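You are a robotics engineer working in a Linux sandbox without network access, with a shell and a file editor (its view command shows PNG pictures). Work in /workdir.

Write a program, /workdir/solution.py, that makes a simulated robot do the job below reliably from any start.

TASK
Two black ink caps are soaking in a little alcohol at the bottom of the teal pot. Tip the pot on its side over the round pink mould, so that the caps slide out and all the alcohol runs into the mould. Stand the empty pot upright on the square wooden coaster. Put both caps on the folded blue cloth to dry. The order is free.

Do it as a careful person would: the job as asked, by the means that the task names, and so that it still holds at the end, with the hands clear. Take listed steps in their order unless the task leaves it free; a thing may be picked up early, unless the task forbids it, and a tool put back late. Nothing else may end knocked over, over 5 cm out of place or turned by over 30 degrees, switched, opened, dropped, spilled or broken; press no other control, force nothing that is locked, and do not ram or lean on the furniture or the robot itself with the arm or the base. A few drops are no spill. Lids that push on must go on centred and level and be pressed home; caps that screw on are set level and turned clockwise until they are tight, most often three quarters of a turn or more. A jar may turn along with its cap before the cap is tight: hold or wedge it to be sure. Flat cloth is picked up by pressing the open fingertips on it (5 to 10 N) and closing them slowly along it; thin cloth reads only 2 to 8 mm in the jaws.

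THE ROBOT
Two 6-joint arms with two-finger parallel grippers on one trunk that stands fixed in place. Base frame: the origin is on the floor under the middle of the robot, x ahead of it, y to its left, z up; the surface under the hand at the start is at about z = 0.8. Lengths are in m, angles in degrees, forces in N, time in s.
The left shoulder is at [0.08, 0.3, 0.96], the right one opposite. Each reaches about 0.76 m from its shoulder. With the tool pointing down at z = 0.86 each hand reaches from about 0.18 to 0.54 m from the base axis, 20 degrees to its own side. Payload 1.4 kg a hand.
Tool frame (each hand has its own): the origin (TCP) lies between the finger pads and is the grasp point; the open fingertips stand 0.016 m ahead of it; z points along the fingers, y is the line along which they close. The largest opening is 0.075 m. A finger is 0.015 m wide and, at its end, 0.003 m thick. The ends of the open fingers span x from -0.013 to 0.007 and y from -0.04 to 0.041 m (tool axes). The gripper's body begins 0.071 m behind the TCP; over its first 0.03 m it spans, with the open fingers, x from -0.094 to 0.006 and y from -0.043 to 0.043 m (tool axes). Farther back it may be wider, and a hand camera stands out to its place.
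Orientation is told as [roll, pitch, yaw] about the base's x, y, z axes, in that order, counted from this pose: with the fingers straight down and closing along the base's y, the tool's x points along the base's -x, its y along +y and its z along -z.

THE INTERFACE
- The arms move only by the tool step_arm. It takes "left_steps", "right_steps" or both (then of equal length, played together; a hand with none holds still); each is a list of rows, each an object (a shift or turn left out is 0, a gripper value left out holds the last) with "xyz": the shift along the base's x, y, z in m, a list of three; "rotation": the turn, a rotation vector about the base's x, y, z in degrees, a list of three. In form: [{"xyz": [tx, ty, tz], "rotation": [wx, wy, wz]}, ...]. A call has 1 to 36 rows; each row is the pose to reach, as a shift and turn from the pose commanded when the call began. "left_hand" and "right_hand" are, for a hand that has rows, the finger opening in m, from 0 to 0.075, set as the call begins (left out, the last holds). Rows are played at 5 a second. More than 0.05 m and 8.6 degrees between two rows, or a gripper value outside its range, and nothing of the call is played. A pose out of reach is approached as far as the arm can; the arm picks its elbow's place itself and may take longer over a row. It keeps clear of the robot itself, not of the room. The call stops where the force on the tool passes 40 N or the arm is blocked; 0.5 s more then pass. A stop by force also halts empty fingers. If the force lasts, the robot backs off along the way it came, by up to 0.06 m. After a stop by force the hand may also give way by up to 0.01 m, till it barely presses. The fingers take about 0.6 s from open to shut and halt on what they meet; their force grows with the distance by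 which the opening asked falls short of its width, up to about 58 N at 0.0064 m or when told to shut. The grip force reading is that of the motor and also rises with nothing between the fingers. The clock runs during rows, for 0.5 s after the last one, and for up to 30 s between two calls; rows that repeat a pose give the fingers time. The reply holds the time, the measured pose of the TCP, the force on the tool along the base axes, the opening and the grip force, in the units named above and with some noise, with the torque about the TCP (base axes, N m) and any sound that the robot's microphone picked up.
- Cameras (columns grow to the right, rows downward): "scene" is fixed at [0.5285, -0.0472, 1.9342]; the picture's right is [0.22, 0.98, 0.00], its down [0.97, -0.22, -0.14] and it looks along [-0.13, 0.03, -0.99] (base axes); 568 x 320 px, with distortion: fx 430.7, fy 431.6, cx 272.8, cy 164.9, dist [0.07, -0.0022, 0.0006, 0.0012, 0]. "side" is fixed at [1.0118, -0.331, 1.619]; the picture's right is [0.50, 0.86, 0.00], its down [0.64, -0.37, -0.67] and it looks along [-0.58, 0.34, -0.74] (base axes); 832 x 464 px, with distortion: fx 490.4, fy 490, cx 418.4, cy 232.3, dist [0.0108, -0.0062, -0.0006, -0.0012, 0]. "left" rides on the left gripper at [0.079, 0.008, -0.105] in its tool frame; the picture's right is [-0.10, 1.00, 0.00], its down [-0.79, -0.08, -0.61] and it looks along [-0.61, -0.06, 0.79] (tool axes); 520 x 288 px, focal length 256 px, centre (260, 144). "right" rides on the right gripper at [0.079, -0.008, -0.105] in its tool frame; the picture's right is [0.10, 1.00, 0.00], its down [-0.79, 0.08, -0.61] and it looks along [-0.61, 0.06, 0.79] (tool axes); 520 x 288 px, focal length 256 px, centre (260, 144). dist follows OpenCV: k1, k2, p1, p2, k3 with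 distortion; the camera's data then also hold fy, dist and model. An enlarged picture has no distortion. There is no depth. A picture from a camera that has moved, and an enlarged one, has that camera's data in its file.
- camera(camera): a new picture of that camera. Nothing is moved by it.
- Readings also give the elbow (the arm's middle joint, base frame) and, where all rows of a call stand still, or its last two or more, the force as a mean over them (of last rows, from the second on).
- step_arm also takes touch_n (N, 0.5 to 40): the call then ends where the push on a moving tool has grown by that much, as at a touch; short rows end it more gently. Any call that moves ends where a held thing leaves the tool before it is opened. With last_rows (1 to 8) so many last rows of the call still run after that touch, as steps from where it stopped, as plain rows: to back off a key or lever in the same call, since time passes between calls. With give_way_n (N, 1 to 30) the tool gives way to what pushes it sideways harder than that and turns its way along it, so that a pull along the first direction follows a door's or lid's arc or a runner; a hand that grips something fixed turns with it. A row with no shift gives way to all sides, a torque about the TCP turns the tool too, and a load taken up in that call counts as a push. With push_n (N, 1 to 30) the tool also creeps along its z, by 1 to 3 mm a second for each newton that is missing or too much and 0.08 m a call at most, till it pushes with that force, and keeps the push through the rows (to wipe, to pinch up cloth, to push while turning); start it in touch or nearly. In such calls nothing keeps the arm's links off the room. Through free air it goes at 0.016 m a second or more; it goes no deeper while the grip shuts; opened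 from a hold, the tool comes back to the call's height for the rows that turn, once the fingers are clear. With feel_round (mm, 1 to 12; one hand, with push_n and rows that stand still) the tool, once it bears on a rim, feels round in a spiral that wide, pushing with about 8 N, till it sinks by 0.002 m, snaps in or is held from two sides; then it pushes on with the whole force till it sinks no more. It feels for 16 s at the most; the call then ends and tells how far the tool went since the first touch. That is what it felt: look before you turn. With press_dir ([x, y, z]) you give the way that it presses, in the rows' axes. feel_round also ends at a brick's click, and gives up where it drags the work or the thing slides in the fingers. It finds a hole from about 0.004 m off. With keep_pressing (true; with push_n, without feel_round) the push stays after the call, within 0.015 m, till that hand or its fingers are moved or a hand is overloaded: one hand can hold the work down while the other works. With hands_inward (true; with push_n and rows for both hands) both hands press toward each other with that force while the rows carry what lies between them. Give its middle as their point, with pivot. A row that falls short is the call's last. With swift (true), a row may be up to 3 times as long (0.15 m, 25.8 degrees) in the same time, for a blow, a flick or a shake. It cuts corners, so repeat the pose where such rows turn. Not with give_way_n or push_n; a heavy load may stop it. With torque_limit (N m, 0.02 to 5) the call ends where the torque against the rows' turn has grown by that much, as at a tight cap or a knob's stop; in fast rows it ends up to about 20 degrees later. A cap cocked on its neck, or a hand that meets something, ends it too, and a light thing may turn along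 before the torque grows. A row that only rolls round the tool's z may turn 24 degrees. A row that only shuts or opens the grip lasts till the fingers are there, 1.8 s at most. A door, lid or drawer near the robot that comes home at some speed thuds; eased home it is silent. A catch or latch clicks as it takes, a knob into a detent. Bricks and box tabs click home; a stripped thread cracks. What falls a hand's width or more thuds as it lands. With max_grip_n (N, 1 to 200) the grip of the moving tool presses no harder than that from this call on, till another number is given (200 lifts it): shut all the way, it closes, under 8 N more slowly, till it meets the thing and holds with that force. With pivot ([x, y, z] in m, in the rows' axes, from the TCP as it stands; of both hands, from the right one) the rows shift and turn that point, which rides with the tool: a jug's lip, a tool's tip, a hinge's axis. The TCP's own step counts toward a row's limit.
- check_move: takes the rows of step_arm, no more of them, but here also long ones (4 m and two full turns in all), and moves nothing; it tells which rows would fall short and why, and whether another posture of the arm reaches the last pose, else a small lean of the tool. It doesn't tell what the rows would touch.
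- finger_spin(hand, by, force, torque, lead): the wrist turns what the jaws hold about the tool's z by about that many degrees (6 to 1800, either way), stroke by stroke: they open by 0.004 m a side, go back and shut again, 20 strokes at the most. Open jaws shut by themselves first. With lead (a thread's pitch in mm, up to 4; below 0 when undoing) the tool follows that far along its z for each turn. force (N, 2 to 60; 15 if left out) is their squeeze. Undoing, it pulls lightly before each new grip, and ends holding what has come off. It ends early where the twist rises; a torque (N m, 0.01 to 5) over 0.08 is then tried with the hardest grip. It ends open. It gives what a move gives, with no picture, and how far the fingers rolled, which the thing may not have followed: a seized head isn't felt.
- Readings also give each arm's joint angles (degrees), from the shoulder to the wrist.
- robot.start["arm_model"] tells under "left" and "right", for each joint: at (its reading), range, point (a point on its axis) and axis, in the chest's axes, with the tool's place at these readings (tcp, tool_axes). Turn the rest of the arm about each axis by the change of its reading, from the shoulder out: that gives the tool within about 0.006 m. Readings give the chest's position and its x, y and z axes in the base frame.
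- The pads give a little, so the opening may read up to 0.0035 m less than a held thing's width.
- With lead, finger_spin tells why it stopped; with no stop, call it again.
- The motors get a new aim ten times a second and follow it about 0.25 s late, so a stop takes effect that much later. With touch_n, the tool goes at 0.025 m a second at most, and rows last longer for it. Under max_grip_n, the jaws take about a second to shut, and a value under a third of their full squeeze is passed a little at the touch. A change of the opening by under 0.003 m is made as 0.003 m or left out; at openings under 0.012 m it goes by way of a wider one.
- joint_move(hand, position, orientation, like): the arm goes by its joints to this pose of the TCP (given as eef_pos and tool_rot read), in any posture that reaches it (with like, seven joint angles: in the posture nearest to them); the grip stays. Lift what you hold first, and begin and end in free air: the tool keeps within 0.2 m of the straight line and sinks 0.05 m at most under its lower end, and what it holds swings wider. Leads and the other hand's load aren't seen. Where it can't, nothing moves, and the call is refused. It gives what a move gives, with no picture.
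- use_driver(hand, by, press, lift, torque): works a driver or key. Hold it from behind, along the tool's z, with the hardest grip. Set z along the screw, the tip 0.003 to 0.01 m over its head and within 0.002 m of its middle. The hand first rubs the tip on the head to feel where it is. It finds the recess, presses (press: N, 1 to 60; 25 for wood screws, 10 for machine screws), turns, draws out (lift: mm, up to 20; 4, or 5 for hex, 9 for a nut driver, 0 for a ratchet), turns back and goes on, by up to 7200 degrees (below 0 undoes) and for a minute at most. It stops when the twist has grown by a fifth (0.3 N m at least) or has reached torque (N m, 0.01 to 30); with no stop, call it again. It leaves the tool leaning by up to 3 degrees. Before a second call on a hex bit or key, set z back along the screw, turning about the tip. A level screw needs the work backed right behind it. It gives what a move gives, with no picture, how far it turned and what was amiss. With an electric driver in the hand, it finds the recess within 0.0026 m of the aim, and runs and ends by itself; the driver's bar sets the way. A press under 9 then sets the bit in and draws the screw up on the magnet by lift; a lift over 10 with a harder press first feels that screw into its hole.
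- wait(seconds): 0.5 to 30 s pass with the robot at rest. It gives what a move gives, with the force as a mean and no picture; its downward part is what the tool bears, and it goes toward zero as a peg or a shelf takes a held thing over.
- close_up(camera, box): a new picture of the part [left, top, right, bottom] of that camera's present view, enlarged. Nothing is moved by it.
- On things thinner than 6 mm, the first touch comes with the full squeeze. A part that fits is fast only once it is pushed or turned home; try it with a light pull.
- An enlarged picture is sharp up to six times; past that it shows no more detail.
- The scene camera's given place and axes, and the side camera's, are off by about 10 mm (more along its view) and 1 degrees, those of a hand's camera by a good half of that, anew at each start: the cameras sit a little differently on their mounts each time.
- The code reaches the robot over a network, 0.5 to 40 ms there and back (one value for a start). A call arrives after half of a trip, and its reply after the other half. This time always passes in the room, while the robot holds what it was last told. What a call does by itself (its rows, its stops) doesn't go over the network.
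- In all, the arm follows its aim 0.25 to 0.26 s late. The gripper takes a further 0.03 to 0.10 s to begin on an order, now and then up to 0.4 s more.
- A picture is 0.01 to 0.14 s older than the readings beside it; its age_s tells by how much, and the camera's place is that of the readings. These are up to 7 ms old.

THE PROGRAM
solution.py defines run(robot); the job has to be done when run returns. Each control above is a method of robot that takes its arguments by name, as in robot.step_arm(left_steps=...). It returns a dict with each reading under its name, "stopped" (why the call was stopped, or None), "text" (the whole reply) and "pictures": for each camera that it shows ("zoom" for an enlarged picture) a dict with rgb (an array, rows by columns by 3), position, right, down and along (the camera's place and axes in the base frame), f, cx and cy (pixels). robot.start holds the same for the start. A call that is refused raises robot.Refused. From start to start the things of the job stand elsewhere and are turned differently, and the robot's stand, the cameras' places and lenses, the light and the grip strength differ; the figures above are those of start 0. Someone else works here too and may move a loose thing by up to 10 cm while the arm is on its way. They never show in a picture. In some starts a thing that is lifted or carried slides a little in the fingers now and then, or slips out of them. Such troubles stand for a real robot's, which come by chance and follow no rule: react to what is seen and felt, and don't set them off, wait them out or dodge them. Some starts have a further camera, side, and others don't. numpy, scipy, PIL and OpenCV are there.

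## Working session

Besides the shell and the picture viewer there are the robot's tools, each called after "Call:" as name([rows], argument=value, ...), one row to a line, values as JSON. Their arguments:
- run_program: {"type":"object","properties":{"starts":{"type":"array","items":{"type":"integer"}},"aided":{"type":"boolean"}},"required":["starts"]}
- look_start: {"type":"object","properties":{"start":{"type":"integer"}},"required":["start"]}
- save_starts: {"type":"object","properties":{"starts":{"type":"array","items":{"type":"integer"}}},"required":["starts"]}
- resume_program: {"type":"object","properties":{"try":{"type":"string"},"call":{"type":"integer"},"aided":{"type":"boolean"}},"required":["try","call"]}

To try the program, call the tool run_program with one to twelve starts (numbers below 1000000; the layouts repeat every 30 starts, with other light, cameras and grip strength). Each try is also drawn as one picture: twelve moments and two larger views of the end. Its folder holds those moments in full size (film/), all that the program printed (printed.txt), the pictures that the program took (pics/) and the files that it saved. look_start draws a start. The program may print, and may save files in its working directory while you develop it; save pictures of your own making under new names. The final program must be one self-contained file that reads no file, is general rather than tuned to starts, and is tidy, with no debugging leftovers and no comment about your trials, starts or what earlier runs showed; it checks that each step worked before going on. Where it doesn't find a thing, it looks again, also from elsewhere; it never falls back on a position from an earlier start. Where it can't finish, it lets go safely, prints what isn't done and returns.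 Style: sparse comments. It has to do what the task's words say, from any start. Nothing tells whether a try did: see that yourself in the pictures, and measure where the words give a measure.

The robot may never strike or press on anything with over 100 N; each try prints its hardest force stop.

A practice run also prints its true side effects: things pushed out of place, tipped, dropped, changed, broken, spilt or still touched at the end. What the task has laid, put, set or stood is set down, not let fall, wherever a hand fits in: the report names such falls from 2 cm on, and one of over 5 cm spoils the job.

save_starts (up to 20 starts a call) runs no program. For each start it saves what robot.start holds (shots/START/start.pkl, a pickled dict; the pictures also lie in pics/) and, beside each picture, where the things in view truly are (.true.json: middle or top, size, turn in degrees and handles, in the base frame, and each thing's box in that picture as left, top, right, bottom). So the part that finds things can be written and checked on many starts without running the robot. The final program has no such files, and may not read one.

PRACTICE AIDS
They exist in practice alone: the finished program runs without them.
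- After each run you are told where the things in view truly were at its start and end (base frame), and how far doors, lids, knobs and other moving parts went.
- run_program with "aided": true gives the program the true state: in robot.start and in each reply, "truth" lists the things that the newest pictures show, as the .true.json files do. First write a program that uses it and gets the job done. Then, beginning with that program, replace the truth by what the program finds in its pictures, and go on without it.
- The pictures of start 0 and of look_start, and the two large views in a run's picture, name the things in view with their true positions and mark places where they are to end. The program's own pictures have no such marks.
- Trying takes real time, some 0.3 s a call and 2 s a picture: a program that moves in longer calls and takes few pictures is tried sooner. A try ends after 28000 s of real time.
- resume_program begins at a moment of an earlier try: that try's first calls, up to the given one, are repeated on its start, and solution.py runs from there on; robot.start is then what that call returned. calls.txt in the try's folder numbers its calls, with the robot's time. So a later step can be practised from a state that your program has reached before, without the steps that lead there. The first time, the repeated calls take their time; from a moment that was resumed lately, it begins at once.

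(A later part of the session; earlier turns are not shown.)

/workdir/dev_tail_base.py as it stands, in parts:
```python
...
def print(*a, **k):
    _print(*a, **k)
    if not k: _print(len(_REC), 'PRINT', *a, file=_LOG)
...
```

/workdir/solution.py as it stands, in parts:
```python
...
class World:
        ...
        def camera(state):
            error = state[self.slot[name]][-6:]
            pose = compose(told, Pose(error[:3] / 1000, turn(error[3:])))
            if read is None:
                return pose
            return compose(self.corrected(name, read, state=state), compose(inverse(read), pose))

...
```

View /workdir/pics/b.png

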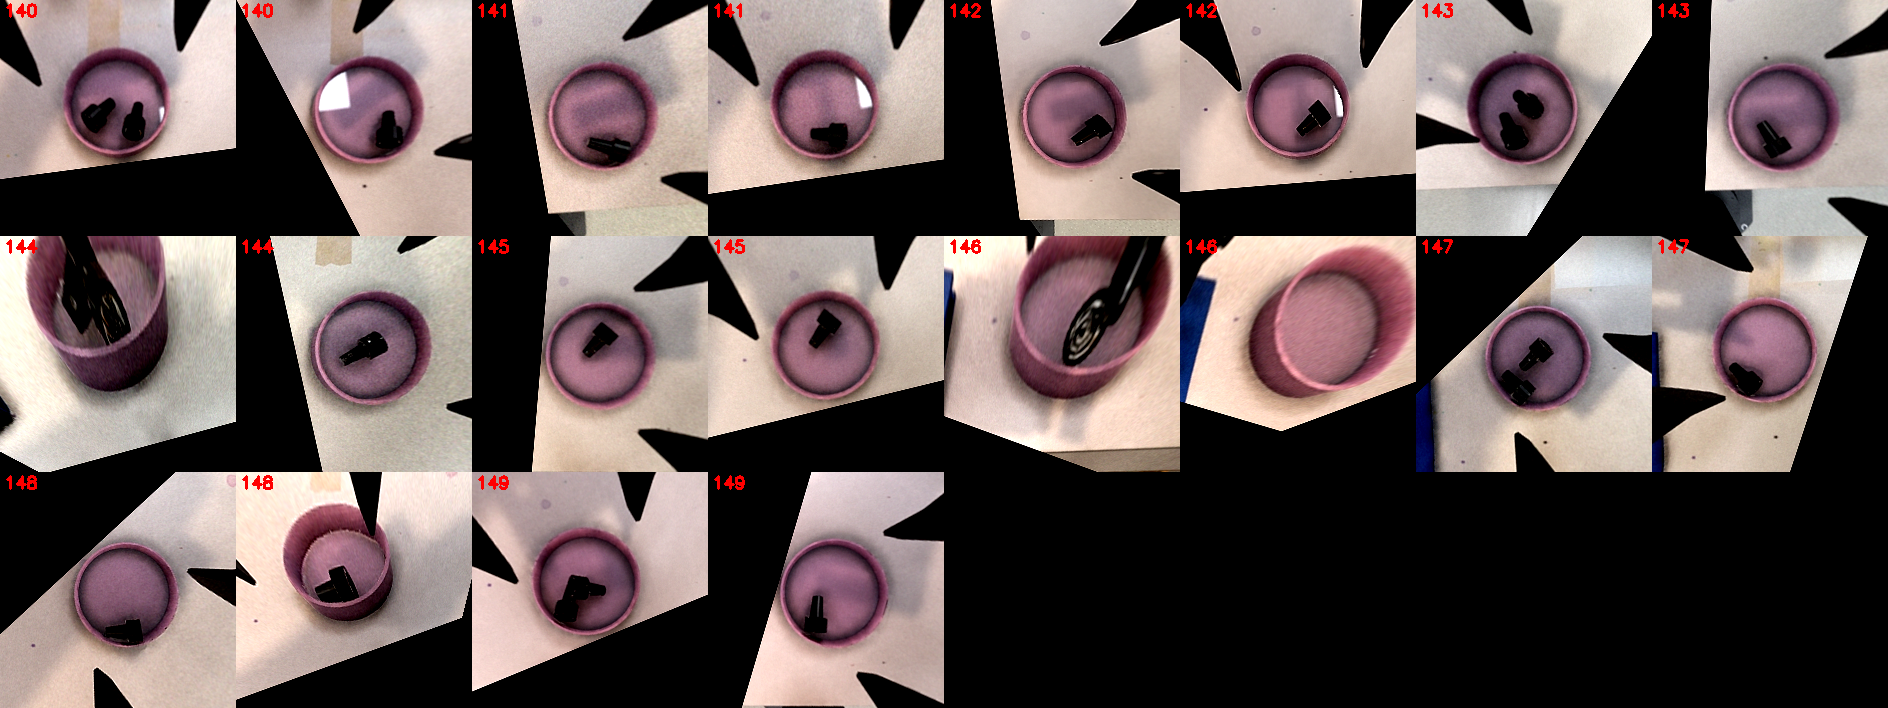

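View /workdir/pics/a.png

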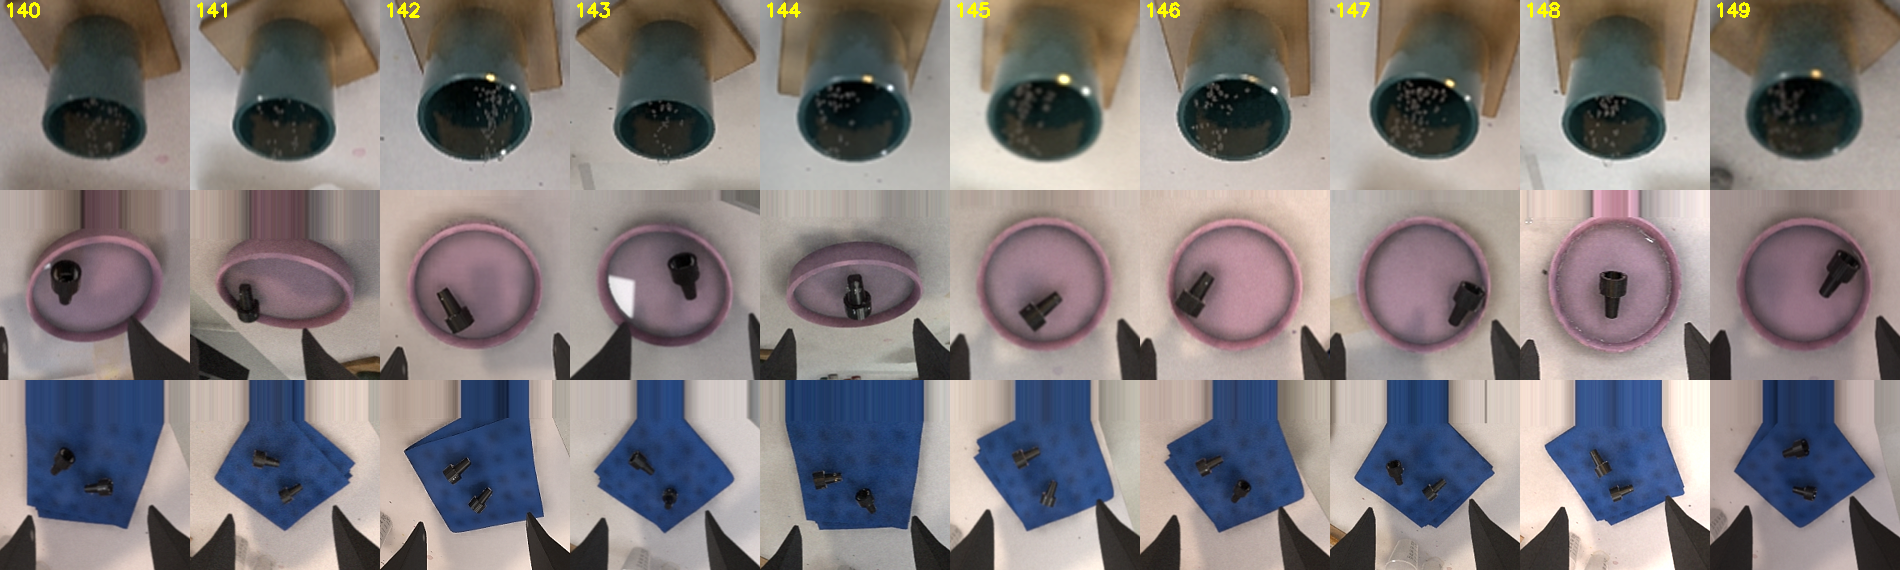

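```bash
cd /workdir; cat > look_tcp.py <<'E'
import cv2, numpy as np
def run(robot):
    T = np.array(robot.start['left_eef_pos']); T[2] = 0.83
    ims = []
    for cam in ('side', 'scene'):
        try: p = robot.camera(camera=cam)['pictures'][cam]
        except robot.Refused: continue
        d = T - np.array(p['position']); z = d @ p['along']
        u, v = p['cx'] + p['f'] * (d @ p['right']) / z, p['cy'] + p['f'] * (d @ p['down']) / z
        s = 0.15 * p['f'] / z; h, w = p['rgb'].shape[:2]
        o = robot.close_up(camera=cam, box=[int(max(u - s, 0)), int(max(v - .62 * s, 0)), int(min(u + s, w)), int(min(v + .62 * s, h))])
        ims.append(cv2.resize(o['pictures']['zoom']['rgb'], (600, 372)))
    ims.append(cv2.resize(robot.camera(camera='left')['pictures']['left']['rgb'], (672, 372)))
    cv2.imwrite('z.jpg', np.hstack(ims)[..., ::-1])
    print([robot.start['left_' + k] for k in ('eef_pos', 'tool_rot', 'gripper_width', 'wrist_force')])
E
cp look_tcp.py solution.py
```

```text
(no output)
```

Call:
resume_program(try="031_start148", call=291)

```text
start 148: the program ran to its end; ended at 489 s after 5 calls; force stops 0; side effects: none; picture: runs/032_start148/film.png
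truly, at the start (base frame, m): tool pot middle [0.53, -0.1, 0.837], turned -90.0 degrees; coaster mould middle [0.522, 0.025, 0.807], turned -52.0 degrees; wooden coaster middle [0.525, -0.274, 0.806], turned 3.0 degrees; ink bottle cap middle [0.53, -0.113, 0.821], turned -90.0 degrees; folded cleaning cloth middle [0.476, 0.294, 0.81], turned 161.0 degrees; ink bottle cap middle [0.53, -0.087, 0.821], turned -90.0 degrees; mixing cup middle [0.665, 0.32, 0.833], turned -94.0 degrees; ink bottle cap middle [0.665, -0.396, 0.873], turned -86.0 degrees; white ink bottle middle [0.665, -0.396, 0.843], turned -86.0 degrees; mixing cup middle [0.675, 0.405, 0.833], turned -108.0 degrees; ink bottle cap middle [0.661, -0.451, 0.873], turned -71.0 degrees; teal ink bottle middle [0.661, -0.451, 0.843], turned -71.0 degrees; ink bottle cap middle [0.661, -0.508, 0.873], turned -70.0 degrees; blue ink bottle middle [0.661, -0.508, 0.843], turned -70.0 degrees; red ink bottle middle [0.747, -0.423, 0.843], turned -89.0 degrees; ink bottle cap middle [0.663, -0.569, 0.873], turned -89.0 degrees
truly, at the end (base frame, m): tool pot middle [0.525, -0.276, 0.849], turned -108.0 degrees; coaster mould middle [0.516, 0.018, 0.807], turned -48.0 degrees; wooden coaster middle [0.525, -0.274, 0.806], turned 3.0 degrees; ink bottle cap middle [0.485, 0.312, 0.829], turned -109.0 degrees; folded cleaning cloth middle [0.476, 0.294, 0.81], turned 161.0 degrees; ink bottle cap middle [0.479, 0.017, 0.814], turned 10.0 degrees; cup turner middle [0.799, 0.083, 0.869], turned -90.0 degrees; turner arm middle [0.8, -0.005, 0.896], turned 90.0 degrees; black tumbler middle [0.8, -0.115, 0.895], turned 90.0 degrees; drive socket middle [0.8, 0.153, 0.896], turned to 0.0 degrees (shut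 0.0, open 360.0); mixing cup middle [0.665, 0.32, 0.833], turned -94.0 degrees; parchment sheet middle [0.815, -0.161, 0.801], its own corners [[0.652, 0.022, 0.8], [0.674, -0.362, 0.805], [0.979, -0.344, 0.805], [0.956, 0.04, 0.8]], 100% lying open; turner switch middle [0.8, 0.204, 0.941], turned to -12.0 degrees (shut -12.0, open 12.0); ink bottle cap middle [0.661, -0.451, 0.873], turned -71.0 degrees; ink bottle cap middle [0.661, -0.508, 0.873], turned -70.0 degrees; ink bottle cap middle [0.665, -0.396, 0.873], turned -86.0 degrees
truly, parts that move: drive socket turns from 0 (shut) to 360 (open) degrees: 0 at the start, 0 to 0 on the way, 0 at the end; turner switch turns from -12 (shut) to 12 (open) degrees: -12 at the start, -12 to -12 on the way, -12 at the end
[[0.4705, 0.012, 0.8256], [8.2, -34.0, 30.8], 0.0468, [-3.6, 3.3, -0.3]]
```

Call:
resume_program(try="031_start148", call=292)

```text
start 148: the program ran to its end; ended at 494 s after 5 calls; force stops 0; side effects: coaster mould was pushed out of place; coaster mould is still touched; picture: runs/033_start148/film.png
truly, at the start (base frame, m): tool pot middle [0.53, -0.1, 0.837], turned -90.0 degrees; coaster mould middle [0.522, 0.025, 0.807], turned -52.0 degrees; wooden coaster middle [0.525, -0.274, 0.806], turned 3.0 degrees; ink bottle cap middle [0.53, -0.113, 0.821], turned -90.0 degrees; folded cleaning cloth middle [0.476, 0.294, 0.81], turned 161.0 degrees; ink bottle cap middle [0.53, -0.087, 0.821], turned -90.0 degrees; mixing cup middle [0.665, 0.32, 0.833], turned -94.0 degrees; ink bottle cap middle [0.665, -0.396, 0.873], turned -86.0 degrees; white ink bottle middle [0.665, -0.396, 0.843], turned -86.0 degrees; mixing cup middle [0.675, 0.405, 0.833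], turned -108.0 degrees; ink bottle cap middle [0.661, -0.451, 0.873], turned -71.0 degrees; teal ink bottle middle [0.661, -0.451, 0.843], turned -71.0 degrees; ink bottle cap middle [0.661, -0.508, 0.873], turned -70.0 degrees; blue ink bottle middle [0.661, -0.508, 0.843], turned -70.0 degrees; red ink bottle middle [0.747, -0.423, 0.843], turned -89.0 degrees; ink bottle cap middle [0.663, -0.569, 0.873], turned -89.0 degrees
truly, at the end (base frame, m): tool pot middle [0.525, -0.276, 0.849], turned -108.0 degrees; coaster mould middle [0.506, -0.023, 0.807], turned -96.0 degrees; wooden coaster middle [0.525, -0.274, 0.806], turned 3.0 degrees; ink bottle cap middle [0.485, 0.312, 0.829], turned -109.0 degrees; folded cleaning cloth middle [0.476, 0.294, 0.81], turned 161.0 degrees; ink bottle cap middle [0.498, -0.016, 0.813], turned -67.0 degrees; cup turner middle [0.799, 0.083, 0.869], turned -90.0 degrees; turner arm middle [0.8, -0.005, 0.896], turned 90.0 degrees; mixing cup middle [0.665, 0.32, 0.833], turned -94.0 degrees; drive socket middle [0.8, 0.153, 0.896], turned to 0.0 degrees (shut 0.0, open 360.0); black tumbler middle [0.8, -0.115, 0.895], turned 90.0 degrees; parchment sheet middle [0.815, -0.161, 0.801], its own corners [[0.652, 0.022, 0.8], [0.674, -0.362, 0.805], [0.979, -0.344, 0.805], [0.956, 0.04, 0.8]], 100% lying open; turner switch middle [0.8, 0.204, 0.941], turned to -12.0 degrees (shut -12.0, open 12.0); ink bottle cap middle [0.661, -0.451, 0.873], turned -71.0 degrees; ink bottle cap middle [0.661, -0.508, 0.873], turned -70.0 degrees; ink bottle cap middle [0.665, -0.396, 0.873], turned -86.0 degrees
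truly, parts that move: drive socket turns from 0 (shut) to 360 (open) degrees: 0 at the start, 0 to 0 on the way, 0 at the end; turner switch turns from -12 (shut) to 12 (open) degrees: -12 at the start, -12 to -12 on the way, -12 at the end
[[0.4719, 0.0147, 0.8282], [8.7, -34.8, 30.5], 0.0032, [-2.0, 1.8, 0.7]]
```

Call:
resume_program(try="031_start148", call=297)

```text
start 148: the program ran to its end; ended at 503 s after 5 calls; force stops 0; side effects: coaster mould was pushed out of place; picture: runs/034_start148/film.png
truly, at the start (base frame, m): tool pot middle [0.53, -0.1, 0.837], turned -90.0 degrees; coaster mould middle [0.522, 0.025, 0.807], turned -52.0 degrees; wooden coaster middle [0.525, -0.274, 0.806], turned 3.0 degrees; ink bottle cap middle [0.53, -0.113, 0.821], turned -90.0 degrees; folded cleaning cloth middle [0.476, 0.294, 0.81], turned 161.0 degrees; ink bottle cap middle [0.53, -0.087, 0.821], turned -90.0 degrees; mixing cup middle [0.665, 0.32, 0.833], turned -94.0 degrees; ink bottle cap middle [0.665, -0.396, 0.873], turned -86.0 degrees; white ink bottle middle [0.665, -0.396, 0.843], turned -86.0 degrees; mixing cup middle [0.675, 0.405, 0.833], turned -108.0 degrees; ink bottle cap middle [0.661, -0.451, 0.873], turned -71.0 degrees; teal ink bottle middle [0.661, -0.451, 0.843], turned -71.0 degrees; ink bottle cap middle [0.661, -0.508, 0.873], turned -70.0 degrees; blue ink bottle middle [0.661, -0.508, 0.843], turned -70.0 degrees; red ink bottle middle [0.747, -0.423, 0.843], turned -89.0 degrees; ink bottle cap middle [0.663, -0.569, 0.873], turned -89.0 degrees
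truly, at the end (base frame, m): tool pot middle [0.525, -0.276, 0.849], turned -108.0 degrees; coaster mould middle [0.506, -0.024, 0.807], turned -96.0 degrees; wooden coaster middle [0.525, -0.274, 0.806], turned 3.0 degrees; ink bottle cap middle [0.485, 0.312, 0.829], turned -109.0 degrees; folded cleaning cloth middle [0.476, 0.294, 0.81], turned 161.0 degrees; ink bottle cap middle [0.499, -0.024, 0.813], turned 158.0 degrees; turner arm middle [0.8, -0.005, 0.896], turned 90.0 degrees; cup turner middle [0.799, 0.083, 0.869], turned -90.0 degrees; black tumbler middle [0.8, -0.115, 0.895], turned 90.0 degrees; drive socket middle [0.8, 0.153, 0.896], turned to 0.0 degrees (shut 0.0, open 360.0); mixing cup middle [0.665, 0.32, 0.833], turned -94.0 degrees; parchment sheet middle [0.815, -0.161, 0.801], its own corners [[0.652, 0.022, 0.8], [0.674, -0.362, 0.805], [0.979, -0.344, 0.805], [0.956, 0.04, 0.8]], 100% lying open; turner switch middle [0.8, 0.204, 0.941], turned to -12.0 degrees (shut -12.0, open 12.0); ink bottle cap middle [0.661, -0.451, 0.873], turned -71.0 degrees; ink bottle cap middle [0.661, -0.508, 0.873], turned -70.0 degrees; ink bottle cap middle [0.665, -0.396, 0.873], turned -86.0 degrees
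truly, parts that move: drive socket turns from 0 (shut) to 360 (open) degrees: 0 at the start, 0 to 0 on the way, 0 at the end; turner switch turns from -12 (shut) to 12 (open) degrees: -12 at the start, -12 to -12 on the way, -12 at the end
[[0.4532, -0.004, 0.8638], [8.4, -34.5, 30.9], 0.0466, [-2.4, 3.5, -1.9]]
```

```bash
cd /workdir; cp final_v20.py solution.py; python3 -c "
import cv2,numpy as np
cv2.imwrite('pics/a.png',np.vstack([cv2.imread(f'runs/{r}_start148/z.jpg') for r in ('032','033','034')]))"
```

```text
(no output)
```

View /workdir/pics/a.png

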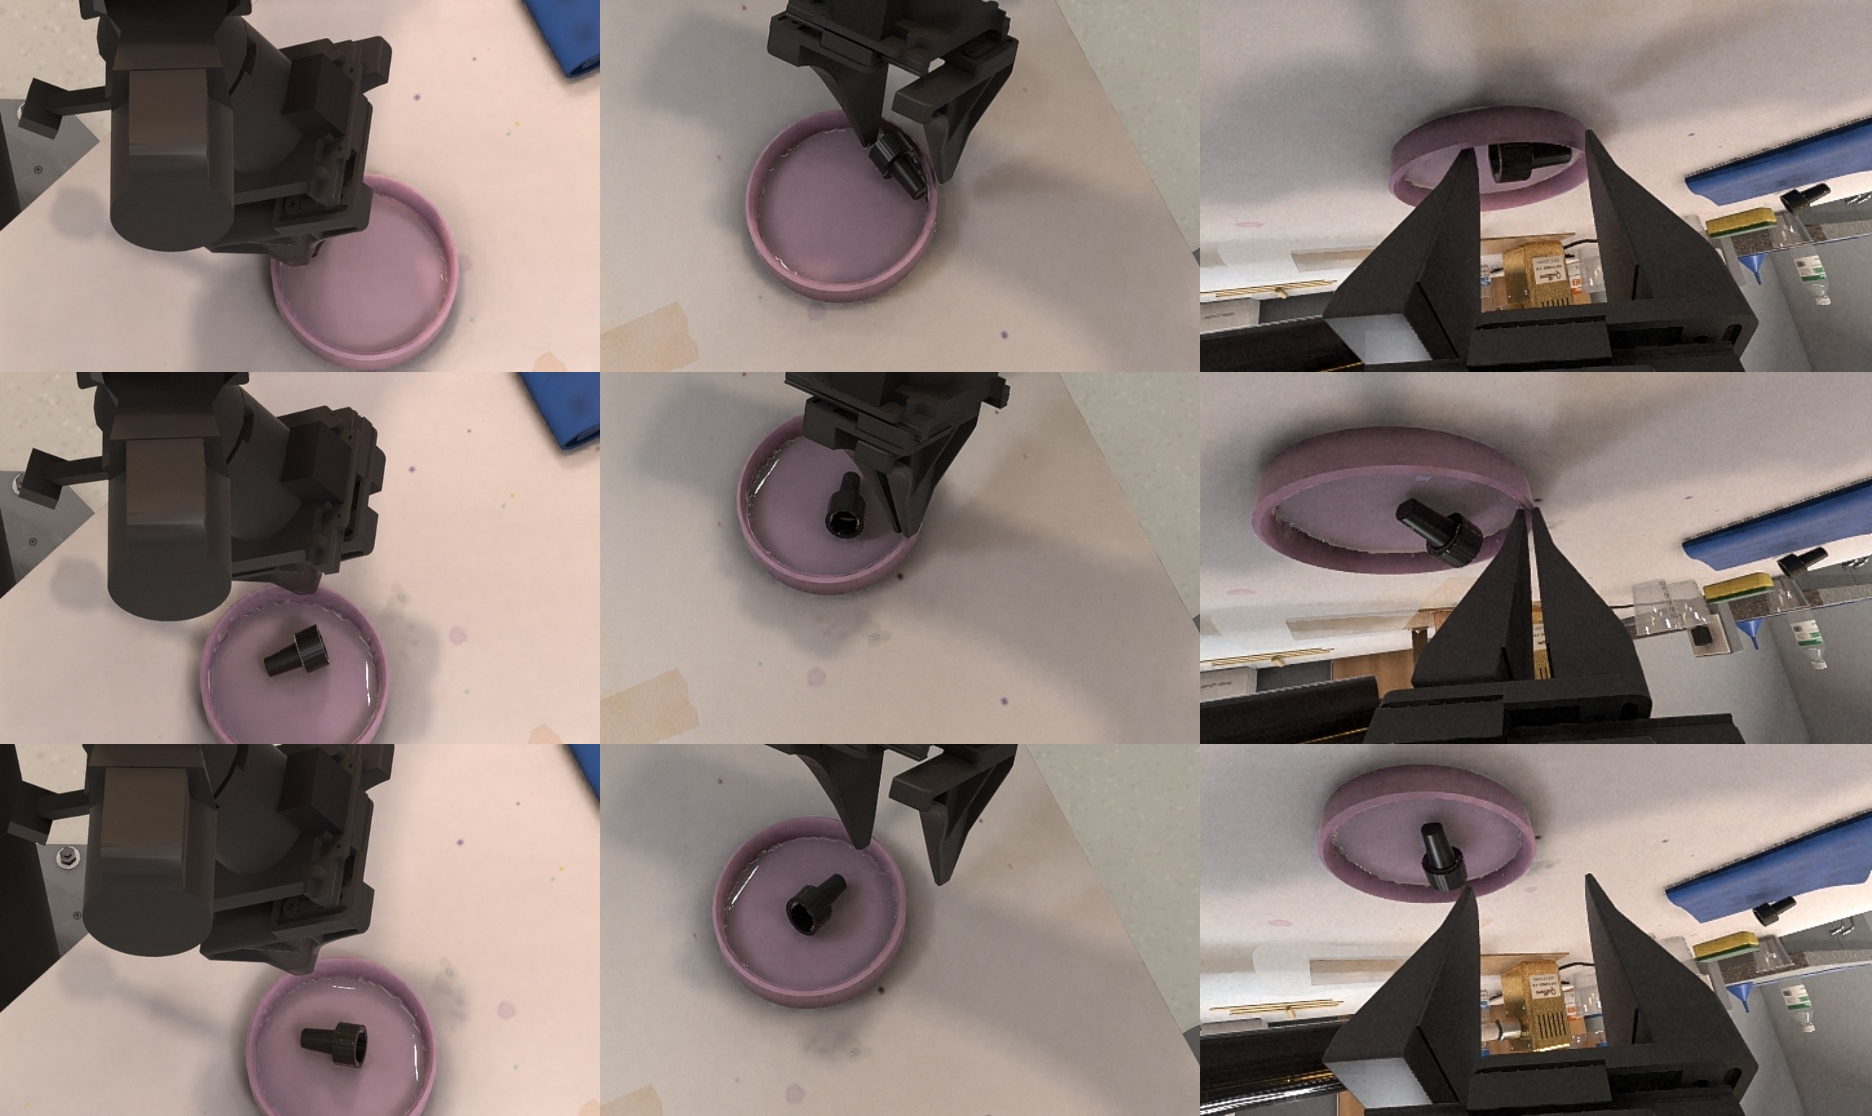

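```bash
cd /workdir; cp look_tcp.py solution.py; cat src/a_head.py | sed -n 1,200p
```

```text
"""Tip the teal pot out over the pink mould, stand it on the coaster, lay the caps on the cloth.

Lengths are in m and angles in degrees unless a comment says otherwise.
"""
from collections import namedtuple
from contextlib import suppress

import cv2
import numpy as np
from scipy.ndimage import map_coordinates
from scipy.spatial.transform import Rotation

TABLE = 0.8
UP = np.array([0.0, 0.0, 1.0])
WORK_AREA = np.array([[0.2, -0.5], [0.64, 0.52]])

POT_R, POT_H = 0.034, 0.075
MOULD_R, MOULD_INNER, MOULD_H, MOULD_FLOOR = 0.0522, 0.0485, 0.014, 0.004
COASTER_SIDE, COASTER_H = 0.1, 0.012
CLOTH_SIDE, CLOTH_H = 0.163, 0.02
CAP_R, CAP_SKIRT, NOZZLE_R, CAP_TIP_R, CAP_H = 0.0107, 0.014, 0.006, 0.0045, 0.034

Pose = namedtuple("Pose", "p r")
Body = namedtuple("Body", "colour radius height points")


class Setback(Exception):
    """A step went wrong and may be tried again."""


# ---------------------------------------------------------------- geometry

def unit(v):
    return v / np.maximum(np.linalg.norm(v, axis=-1, keepdims=True), 1e-12)


def turn(vector):
    v = np.asarray(vector, float)
    return Rotation.from_rotvec(v.reshape(-1, 3), degrees=True).as_matrix().reshape(v.shape + (3,))


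def turn_vector(matrix):
    return Rotation.from_matrix(matrix).as_rotvec(degrees=True)


def about(axis, angle):
    return turn(np.asarray(angle, float)[..., None] * np.eye(3)["xyz".index(axis)])


def apply(pose, points):
    return pose.p[..., None, :] + points @ np.swapaxes(pose.r, -1, -2)


def compose(a, b):
    return Pose(a.p + (a.r @ b.p[..., None])[..., 0], a.r @ b.r)


def inverse(a):
    return Pose(-a.r.T @ a.p, a.r.T)


def shifted(pose, by):
    return Pose(pose.p + by, pose.r)


def on_table(xy, height=0.0):
    return np.array([xy[0], xy[1], TABLE + height])


def gap(a, b):
    return float(np.hypot(a[0] - b[0], a[1] - b[1]))


def between(a, b, share):
    return Pose(a.p + share * (b.p - a.p), turn(share * turn_vector(b.r @ a.r.T)) @ a.r)


def apart(a, b):
    return float(np.linalg.norm(a.p - b.p)), float(np.linalg.norm(turn_vector(a.r @ b.r.T)))


def pick(poses, i):
    return Pose(poses.p[i], poses.r[i])


def penalty(value, wanted, softness):
    return np.exp(np.clip((wanted - value) / softness, -30, 30))


def grid(*axes):
    return [g.ravel() for g in np.meshgrid(*axes, indexing="ij")]


def prism(radius, low, high, sides=48):
    a = (np.arange(sides) + 0.5) * 2 * np.pi / sides
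    return np.array([[radius * np.cos(t), radius * np.sin(t), z] for z in (low, high) for t in a])


BODIES = {
    "mould": Body("pink", MOULD_R, MOULD_H, prism(MOULD_R, 0, MOULD_H)),
    "pot": Body("teal", POT_R, POT_H, prism(POT_R, 0, POT_H)),
    "coaster": Body("wood", COASTER_SIDE / 2, COASTER_H,
                    prism(COASTER_SIDE / np.sqrt(2), 0, COASTER_H, 4)),
    "cloth": Body("blue", CLOTH_SIDE / 2, CLOTH_H, prism(CLOTH_SIDE / np.sqrt(2), 0, CLOTH_H, 4)),
}
SQUARE = ("coaster", "cloth")


# ---------------------------------------------------------------- arm model

DOWN = np.diag([-1.0, 1.0, -1.0])
UPPER_ARM, FOREARM, ELBOW_BEND, WRIST_LINK = 0.264, 0.2522, 13.8, 0.074
WRIST = np.array([-0.044, 0.0, -0.1663])
JOINT_LOW = np.array([-148, -88, 22, -88, -88, -118.0])
JOINT_HIGH = np.array([148, 118, 175, 88, 88, 118.0])
OPEN, TIP_AHEAD = 0.075, 0.016
LENS = np.array([0.079, 0.0, -0.105])
GAZE = np.array([-0.397, 0.0, 0.918])
FINGERTIPS = np.array([[0.006, -0.0396, TIP_AHEAD], [0.006, 0.0396, TIP_AHEAD]])
SIDES = {"left": 1, "right": -1}


def shoulder(side):
    return np.array([0.06, 0.3 * side, 0.96])


def forward(joints, side):
    q = np.radians(joints)
    upper, pitch = q[..., 1], q[..., 1:4].sum(-1)
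    fore = upper + q[..., 2] - np.radians(ELBOW_BEND)
    r = (about("z", joints[..., 0]) @ about("y", np.degrees(pitch))
         @ about("x", -joints[..., 4]) @ about("z", joints[..., 5]))
    out = 0.02 + UPPER_ARM * np.sin(upper) + FOREARM * np.sin(fore) + WRIST_LINK * np.sin(pitch)
    rise = UPPER_ARM * np.cos(upper) + FOREARM * np.cos(fore) + WRIST_LINK * np.cos(pitch)
    wrist = np.stack([out * np.cos(q[..., 0]), out * np.sin(q[..., 0]), rise], -1)
    return Pose(shoulder(side) + wrist - r @ WRIST, r)


def joints_for(pose, side):
    """Elbow-up solution; out of reach shows as an elbow angle under its range."""
    w = pose.p + pose.r @ WRIST - shoulder(side)
    pan = np.arctan2(w[..., 1], w[..., 0])
    radial = np.stack([np.cos(pan), np.sin(pan), 0 * pan], -1)
    x, z = pose.r[..., 0], pose.r[..., 2]
    swing = np.arcsin(np.clip((z * np.cross(UP, radial)).sum(-1), -1, 1))
    pitch = np.arctan2((z * radial).sum(-1), z[..., 2]) % (2 * np.pi)
    out = np.hypot(w[..., 0], w[..., 1]) - 0.02 - WRIST_LINK * np.sin(pitch)
    rise = w[..., 2] - WRIST_LINK * np.cos(pitch)
    c = (out ** 2 + rise ** 2 - UPPER_ARM ** 2 - FOREARM ** 2) / (2 * UPPER_ARM * FOREARM)
    bend = np.arccos(np.clip(c, -1, 1))
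    upper = np.arctan2(out, rise) - np.arctan2(FOREARM * np.sin(bend), UPPER_ARM + FOREARM * np.cos(bend))
    elbow = bend + np.radians(ELBOW_BEND) - 5 * np.maximum(c - 1, 0)
    x0 = radial * np.cos(pitch)[..., None] - UP * np.sin(pitch)[..., None]
    roll = np.arctan2((x * np.cross(z, x0)).sum(-1), (x * x0).sum(-1))
    return np.degrees(np.stack([pan, upper, elbow, pitch - upper - elbow, swing, roll], -1))


def slack(joints):
    return np.minimum(joints - JOINT_LOW, JOINT_HIGH - joints).min(-1)


def hand_outline(width=OPEN):
    """Outermost points of fingers, body, wrist and camera in the tool frame."""
    half = width / 2
    one_side = [(0.007, half + 0.003, TIP_AHEAD), (-0.009, half + 0.003, TIP_AHEAD),
                (-0.05, half + 0.015, -0.035), (0.007, half + 0.022, -0.06),
                (-0.095, half + 0.022, -0.05), (-0.095, 0.043, -0.1), (0.006, 0.043, -0.1),
                (0.096, 0.018, -0.107), (0.079, 0.018, -0.123), (0.079, 0.018, -0.09)]
    points = np.array(one_side)
    return np.vstack([points, points * [1, -1, 1], prism(0.05, -0.21, -0.15, 8) + WRIST * [1, 0, 0]])


HAND = hand_outline()
HAND_BODY = HAND[HAND[:, 2] < -0.03]


def lowest(pose, points=HAND):
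    return pose.p[..., 2] + (pose.r[..., 2, :] @ points.T).min(-1) - TABLE
```

Call:
resume_program(try="031_start148", call=225)

```text
start 148: the program ran to its end; ended at 352 s after 5 calls; force stops 0; side effects: none; picture: runs/035_start148/film.png
truly, at the start (base frame, m): tool pot middle [0.53, -0.1, 0.837], turned -90.0 degrees; coaster mould middle [0.522, 0.025, 0.807], turned -52.0 degrees; wooden coaster middle [0.525, -0.274, 0.806], turned 3.0 degrees; ink bottle cap middle [0.53, -0.113, 0.821], turned -90.0 degrees; folded cleaning cloth middle [0.476, 0.294, 0.81], turned 161.0 degrees; ink bottle cap middle [0.53, -0.087, 0.821], turned -90.0 degrees; mixing cup middle [0.665, 0.32, 0.833], turned -94.0 degrees; ink bottle cap middle [0.665, -0.396, 0.873], turned -86.0 degrees; white ink bottle middle [0.665, -0.396, 0.843], turned -86.0 degrees; mixing cup middle [0.675, 0.405, 0.833], turned -108.0 degrees; ink bottle cap middle [0.661, -0.451, 0.873], turned -71.0 degrees; teal ink bottle middle [0.661, -0.451, 0.843], turned -71.0 degrees; ink bottle cap middle [0.661, -0.508, 0.873], turned -70.0 degrees; blue ink bottle middle [0.661, -0.508, 0.843], turned -70.0 degrees; red ink bottle middle [0.747, -0.423, 0.843], turned -89.0 degrees; ink bottle cap middle [0.663, -0.569, 0.873], turned -89.0 degrees
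truly, at the end (base frame, m): tool pot middle [0.525, -0.276, 0.849], turned -108.0 degrees; coaster mould middle [0.522, 0.025, 0.807], turned -52.0 degrees; wooden coaster middle [0.525, -0.274, 0.806], turned 3.0 degrees; ink bottle cap middle [0.485, 0.312, 0.829], turned -109.0 degrees; folded cleaning cloth middle [0.476, 0.294, 0.81], turned 161.0 degrees; ink bottle cap middle [0.487, 0.036, 0.813], turned -24.0 degrees; cup turner middle [0.799, 0.083, 0.869], turned -90.0 degrees; mixing cup middle [0.665, 0.32, 0.833], turned -94.0 degrees; drive socket middle [0.8, 0.153, 0.896], turned to 0.0 degrees (shut 0.0, open 360.0); turner arm middle [0.8, -0.005, 0.896], turned 90.0 degrees; black tumbler middle [0.8, -0.115, 0.895], turned 90.0 degrees; turner switch middle [0.8, 0.204, 0.941], turned to -12.0 degrees (shut -12.0, open 12.0); parchment sheet middle [0.815, -0.161, 0.801], its own corners [[0.652, 0.022, 0.8], [0.674, -0.362, 0.805], [0.979, -0.344, 0.805], [0.956, 0.04, 0.8]], 100% lying open; mixing cup middle [0.675, 0.405, 0.833], turned -108.0 degrees; ink bottle cap middle [0.661, -0.451, 0.873], turned -71.0 degrees; ink bottle cap middle [0.661, -0.508, 0.873], turned -70.0 degrees
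truly, parts that move: drive socket turns from 0 (shut) to 360 (open) degrees: 0 at the start, 0 to 0 on the way, 0 at the end; turner switch turns from -12 (shut) to 12 (open) degrees: -12 at the start, -12 to -12 on the way, -12 at the end
[[0.4894, 0.038, 0.8314], [-22.4, -34.4, -71.0], 0.0348, [-6.0, 2.2, -0.5]]
```

Call:
resume_program(try="031_start148", call=226)

```text
start 148: the program ran to its end; ended at 355 s after 5 calls; force stops 0; side effects: ink yellow/cap is still touched; picture: runs/036_start148/film.png
truly, at the start (base frame, m): tool pot middle [0.53, -0.1, 0.837], turned -90.0 degrees; coaster mould middle [0.522, 0.025, 0.807], turned -52.0 degrees; wooden coaster middle [0.525, -0.274, 0.806], turned 3.0 degrees; ink bottle cap middle [0.53, -0.113, 0.821], turned -90.0 degrees; folded cleaning cloth middle [0.476, 0.294, 0.81], turned 161.0 degrees; ink bottle cap middle [0.53, -0.087, 0.821], turned -90.0 degrees; mixing cup middle [0.665, 0.32, 0.833], turned -94.0 degrees; ink bottle cap middle [0.665, -0.396, 0.873], turned -86.0 degrees; white ink bottle middle [0.665, -0.396, 0.843], turned -86.0 degrees; mixing cup middle [0.675, 0.405, 0.833], turned -108.0 degrees; ink bottle cap middle [0.661, -0.451, 0.873], turned -71.0 degrees; teal ink bottle middle [0.661, -0.451, 0.843], turned -71.0 degrees; ink bottle cap middle [0.661, -0.508, 0.873], turned -70.0 degrees; blue ink bottle middle [0.661, -0.508, 0.843], turned -70.0 degrees; red ink bottle middle [0.747, -0.423, 0.843], turned -89.0 degrees; ink bottle cap middle [0.663, -0.569, 0.873], turned -89.0 degrees
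truly, at the end (base frame, m): tool pot middle [0.525, -0.276, 0.849], turned -108.0 degrees; coaster mould middle [0.522, 0.025, 0.807], turned -52.0 degrees; wooden coaster middle [0.525, -0.274, 0.806], turned 3.0 degrees; ink bottle cap middle [0.485, 0.312, 0.829], turned -109.0 degrees; folded cleaning cloth middle [0.476, 0.294, 0.81], turned 161.0 degrees; ink bottle cap middle [0.485, 0.032, 0.814], turned -5.0 degrees; cup turner middle [0.799, 0.083, 0.869], turned -90.0 degrees; mixing cup middle [0.665, 0.32, 0.833], turned -94.0 degrees; drive socket middle [0.8, 0.153, 0.896], turned to 0.0 degrees (shut 0.0, open 360.0); turner arm middle [0.8, -0.005, 0.896], turned 90.0 degrees; black tumbler middle [0.8, -0.115, 0.895], turned 90.0 degrees; turner switch middle [0.8, 0.204, 0.941], turned to -12.0 degrees (shut -12.0, open 12.0); parchment sheet middle [0.815, -0.161, 0.801], its own corners [[0.652, 0.022, 0.8], [0.674, -0.362, 0.805], [0.979, -0.344, 0.805], [0.956, 0.04, 0.8]], 100% lying open; mixing cup middle [0.675, 0.405, 0.833], turned -108.0 degrees; ink bottle cap middle [0.661, -0.451, 0.873], turned -71.0 degrees; ink bottle cap middle [0.661, -0.508, 0.873], turned -70.0 degrees
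truly, parts that move: drive socket turns from 0 (shut) to 360 (open) degrees: 0 at the start, 0 to 0 on the way, 0 at the end; turner switch turns from -12 (shut) to 12 (open) degrees: -12 at the start, -12 to -12 on the way, -12 at the end
[[0.489, 0.0369, 0.8297], [-22.9, -34.8, -70.9], 0.0202, [3.7, -0.5, 0.9]]
```

Call:
resume_program(try="031_start148", call=260)

```text
start 148: the program ran to its end; ended at 425 s after 5 calls; force stops 0; side effects: none; picture: runs/037_start148/film.png
truly, at the start (base frame, m): tool pot middle [0.53, -0.1, 0.837], turned -90.0 degrees; coaster mould middle [0.522, 0.025, 0.807], turned -52.0 degrees; wooden coaster middle [0.525, -0.274, 0.806], turned 3.0 degrees; ink bottle cap middle [0.53, -0.113, 0.821], turned -90.0 degrees; folded cleaning cloth middle [0.476, 0.294, 0.81], turned 161.0 degrees; ink bottle cap middle [0.53, -0.087, 0.821], turned -90.0 degrees; mixing cup middle [0.665, 0.32, 0.833], turned -94.0 degrees; ink bottle cap middle [0.665, -0.396, 0.873], turned -86.0 degrees; white ink bottle middle [0.665, -0.396, 0.843], turned -86.0 degrees; mixing cup middle [0.675, 0.405, 0.833], turned -108.0 degrees; ink bottle cap middle [0.661, -0.451, 0.873], turned -71.0 degrees; teal ink bottle middle [0.661, -0.451, 0.843], turned -71.0 degrees; ink bottle cap middle [0.661, -0.508, 0.873], turned -70.0 degrees; blue ink bottle middle [0.661, -0.508, 0.843], turned -70.0 degrees; red ink bottle middle [0.747, -0.423, 0.843], turned -89.0 degrees; ink bottle cap middle [0.663, -0.569, 0.873], turned -89.0 degrees
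truly, at the end (base frame, m): tool pot middle [0.525, -0.276, 0.849], turned -108.0 degrees; coaster mould middle [0.519, 0.023, 0.807], turned -50.0 degrees; wooden coaster middle [0.525, -0.274, 0.806], turned 3.0 degrees; ink bottle cap middle [0.485, 0.312, 0.829], turned -109.0 degrees; folded cleaning cloth middle [0.476, 0.294, 0.81], turned 161.0 degrees; ink bottle cap middle [0.482, 0.027, 0.813], turned -3.0 degrees; cup turner middle [0.799, 0.083, 0.869], turned -90.0 degrees; turner arm middle [0.8, -0.005, 0.896], turned 90.0 degrees; mixing cup middle [0.665, 0.32, 0.833], turned -94.0 degrees; drive socket middle [0.8, 0.153, 0.896], turned to 0.0 degrees (shut 0.0, open 360.0); black tumbler middle [0.8, -0.115, 0.895], turned 90.0 degrees; turner switch middle [0.8, 0.204, 0.941], turned to -12.0 degrees (shut -12.0, open 12.0); parchment sheet middle [0.815, -0.161, 0.801], its own corners [[0.652, 0.022, 0.8], [0.674, -0.362, 0.805], [0.979, -0.344, 0.805], [0.956, 0.04, 0.8]], 100% lying open; ink bottle cap middle [0.661, -0.451, 0.873], turned -71.0 degrees; ink bottle cap middle [0.661, -0.508, 0.873], turned -70.0 degrees; ink bottle cap middle [0.665, -0.396, 0.873], turned -86.0 degrees
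truly, parts that move: drive socket turns from 0 (shut) to 360 (open) degrees: 0 at the start, 0 to 0 on the way, 0 at the end; turner switch turns from -12 (shut) to 12 (open) degrees: -12 at the start, -12 to -12 on the way, -12 at the end
[[0.4862, 0.0265, 0.8312], [-22.5, -25.4, -61.0], 0.035, [-4.7, 2.4, -1.3]]
```

Call:
resume_program(try="031_start148", call=261)

```text
start 148: the program ran to its end; ended at 429 s after 5 calls; force stops 0; side effects: none; picture: runs/038_start148/film.png
truly, at the start (base frame, m): tool pot middle [0.53, -0.1, 0.837], turned -90.0 degrees; coaster mould middle [0.522, 0.025, 0.807], turned -52.0 degrees; wooden coaster middle [0.525, -0.274, 0.806], turned 3.0 degrees; ink bottle cap middle [0.53, -0.113, 0.821], turned -90.0 degrees; folded cleaning cloth middle [0.476, 0.294, 0.81], turned 161.0 degrees; ink bottle cap middle [0.53, -0.087, 0.821], turned -90.0 degrees; mixing cup middle [0.665, 0.32, 0.833], turned -94.0 degrees; ink bottle cap middle [0.665, -0.396, 0.873], turned -86.0 degrees; white ink bottle middle [0.665, -0.396, 0.843], turned -86.0 degrees; mixing cup middle [0.675, 0.405, 0.833], turned -108.0 degrees; ink bottle cap middle [0.661, -0.451, 0.873], turned -71.0 degrees; teal ink bottle middle [0.661, -0.451, 0.843], turned -71.0 degrees; ink bottle cap middle [0.661, -0.508, 0.873], turned -70.0 degrees; blue ink bottle middle [0.661, -0.508, 0.843], turned -70.0 degrees; red ink bottle middle [0.747, -0.423, 0.843], turned -89.0 degrees; ink bottle cap middle [0.663, -0.569, 0.873], turned -89.0 degrees
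truly, at the end (base frame, m): tool pot middle [0.525, -0.276, 0.849], turned -108.0 degrees; coaster mould middle [0.516, 0.018, 0.807], turned -48.0 degrees; wooden coaster middle [0.525, -0.274, 0.806], turned 3.0 degrees; ink bottle cap middle [0.485, 0.312, 0.829], turned -109.0 degrees; folded cleaning cloth middle [0.476, 0.294, 0.81], turned 161.0 degrees; ink bottle cap middle [0.479, 0.017, 0.814], turned 10.0 degrees; cup turner middle [0.799, 0.083, 0.869], turned -90.0 degrees; turner arm middle [0.8, -0.005, 0.896], turned 90.0 degrees; mixing cup middle [0.665, 0.32, 0.833], turned -94.0 degrees; drive socket middle [0.8, 0.153, 0.896], turned to 0.0 degrees (shut 0.0, open 360.0); black tumbler middle [0.8, -0.115, 0.895], turned 90.0 degrees; turner switch middle [0.8, 0.204, 0.941], turned to -12.0 degrees (shut -12.0, open 12.0); parchment sheet middle [0.815, -0.161, 0.801], its own corners [[0.652, 0.022, 0.8], [0.674, -0.362, 0.805], [0.979, -0.344, 0.805], [0.956, 0.04, 0.8]], 100% lying open; ink bottle cap middle [0.661, -0.451, 0.873], turned -71.0 degrees; ink bottle cap middle [0.661, -0.508, 0.873], turned -70.0 degrees; mixing cup middle [0.675, 0.405, 0.833], turned -108.0 degrees
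truly, parts that move: drive socket turns from 0 (shut) to 360 (open) degrees: 0 at the start, 0 to 0 on the way, 0 at the end; turner switch turns from -12 (shut) to 12 (open) degrees: -12 at the start, -12 to -12 on the way, -12 at the end
[[0.4868, 0.0273, 0.837], [-22.7, -25.6, -60.5], 0.0006, [-0.8, 1.1, 0.4]]
```

```bash
cd /workdir; cp final_v20.py solution.py; python3 -c "
import cv2,numpy as np
cv2.imwrite('pics/a.png',np.vstack([cv2.imread(f'runs/{r}_start148/z.jpg')[:,600:] for r in ('035','036','037','038')]))"
```

```text
(no output)
```

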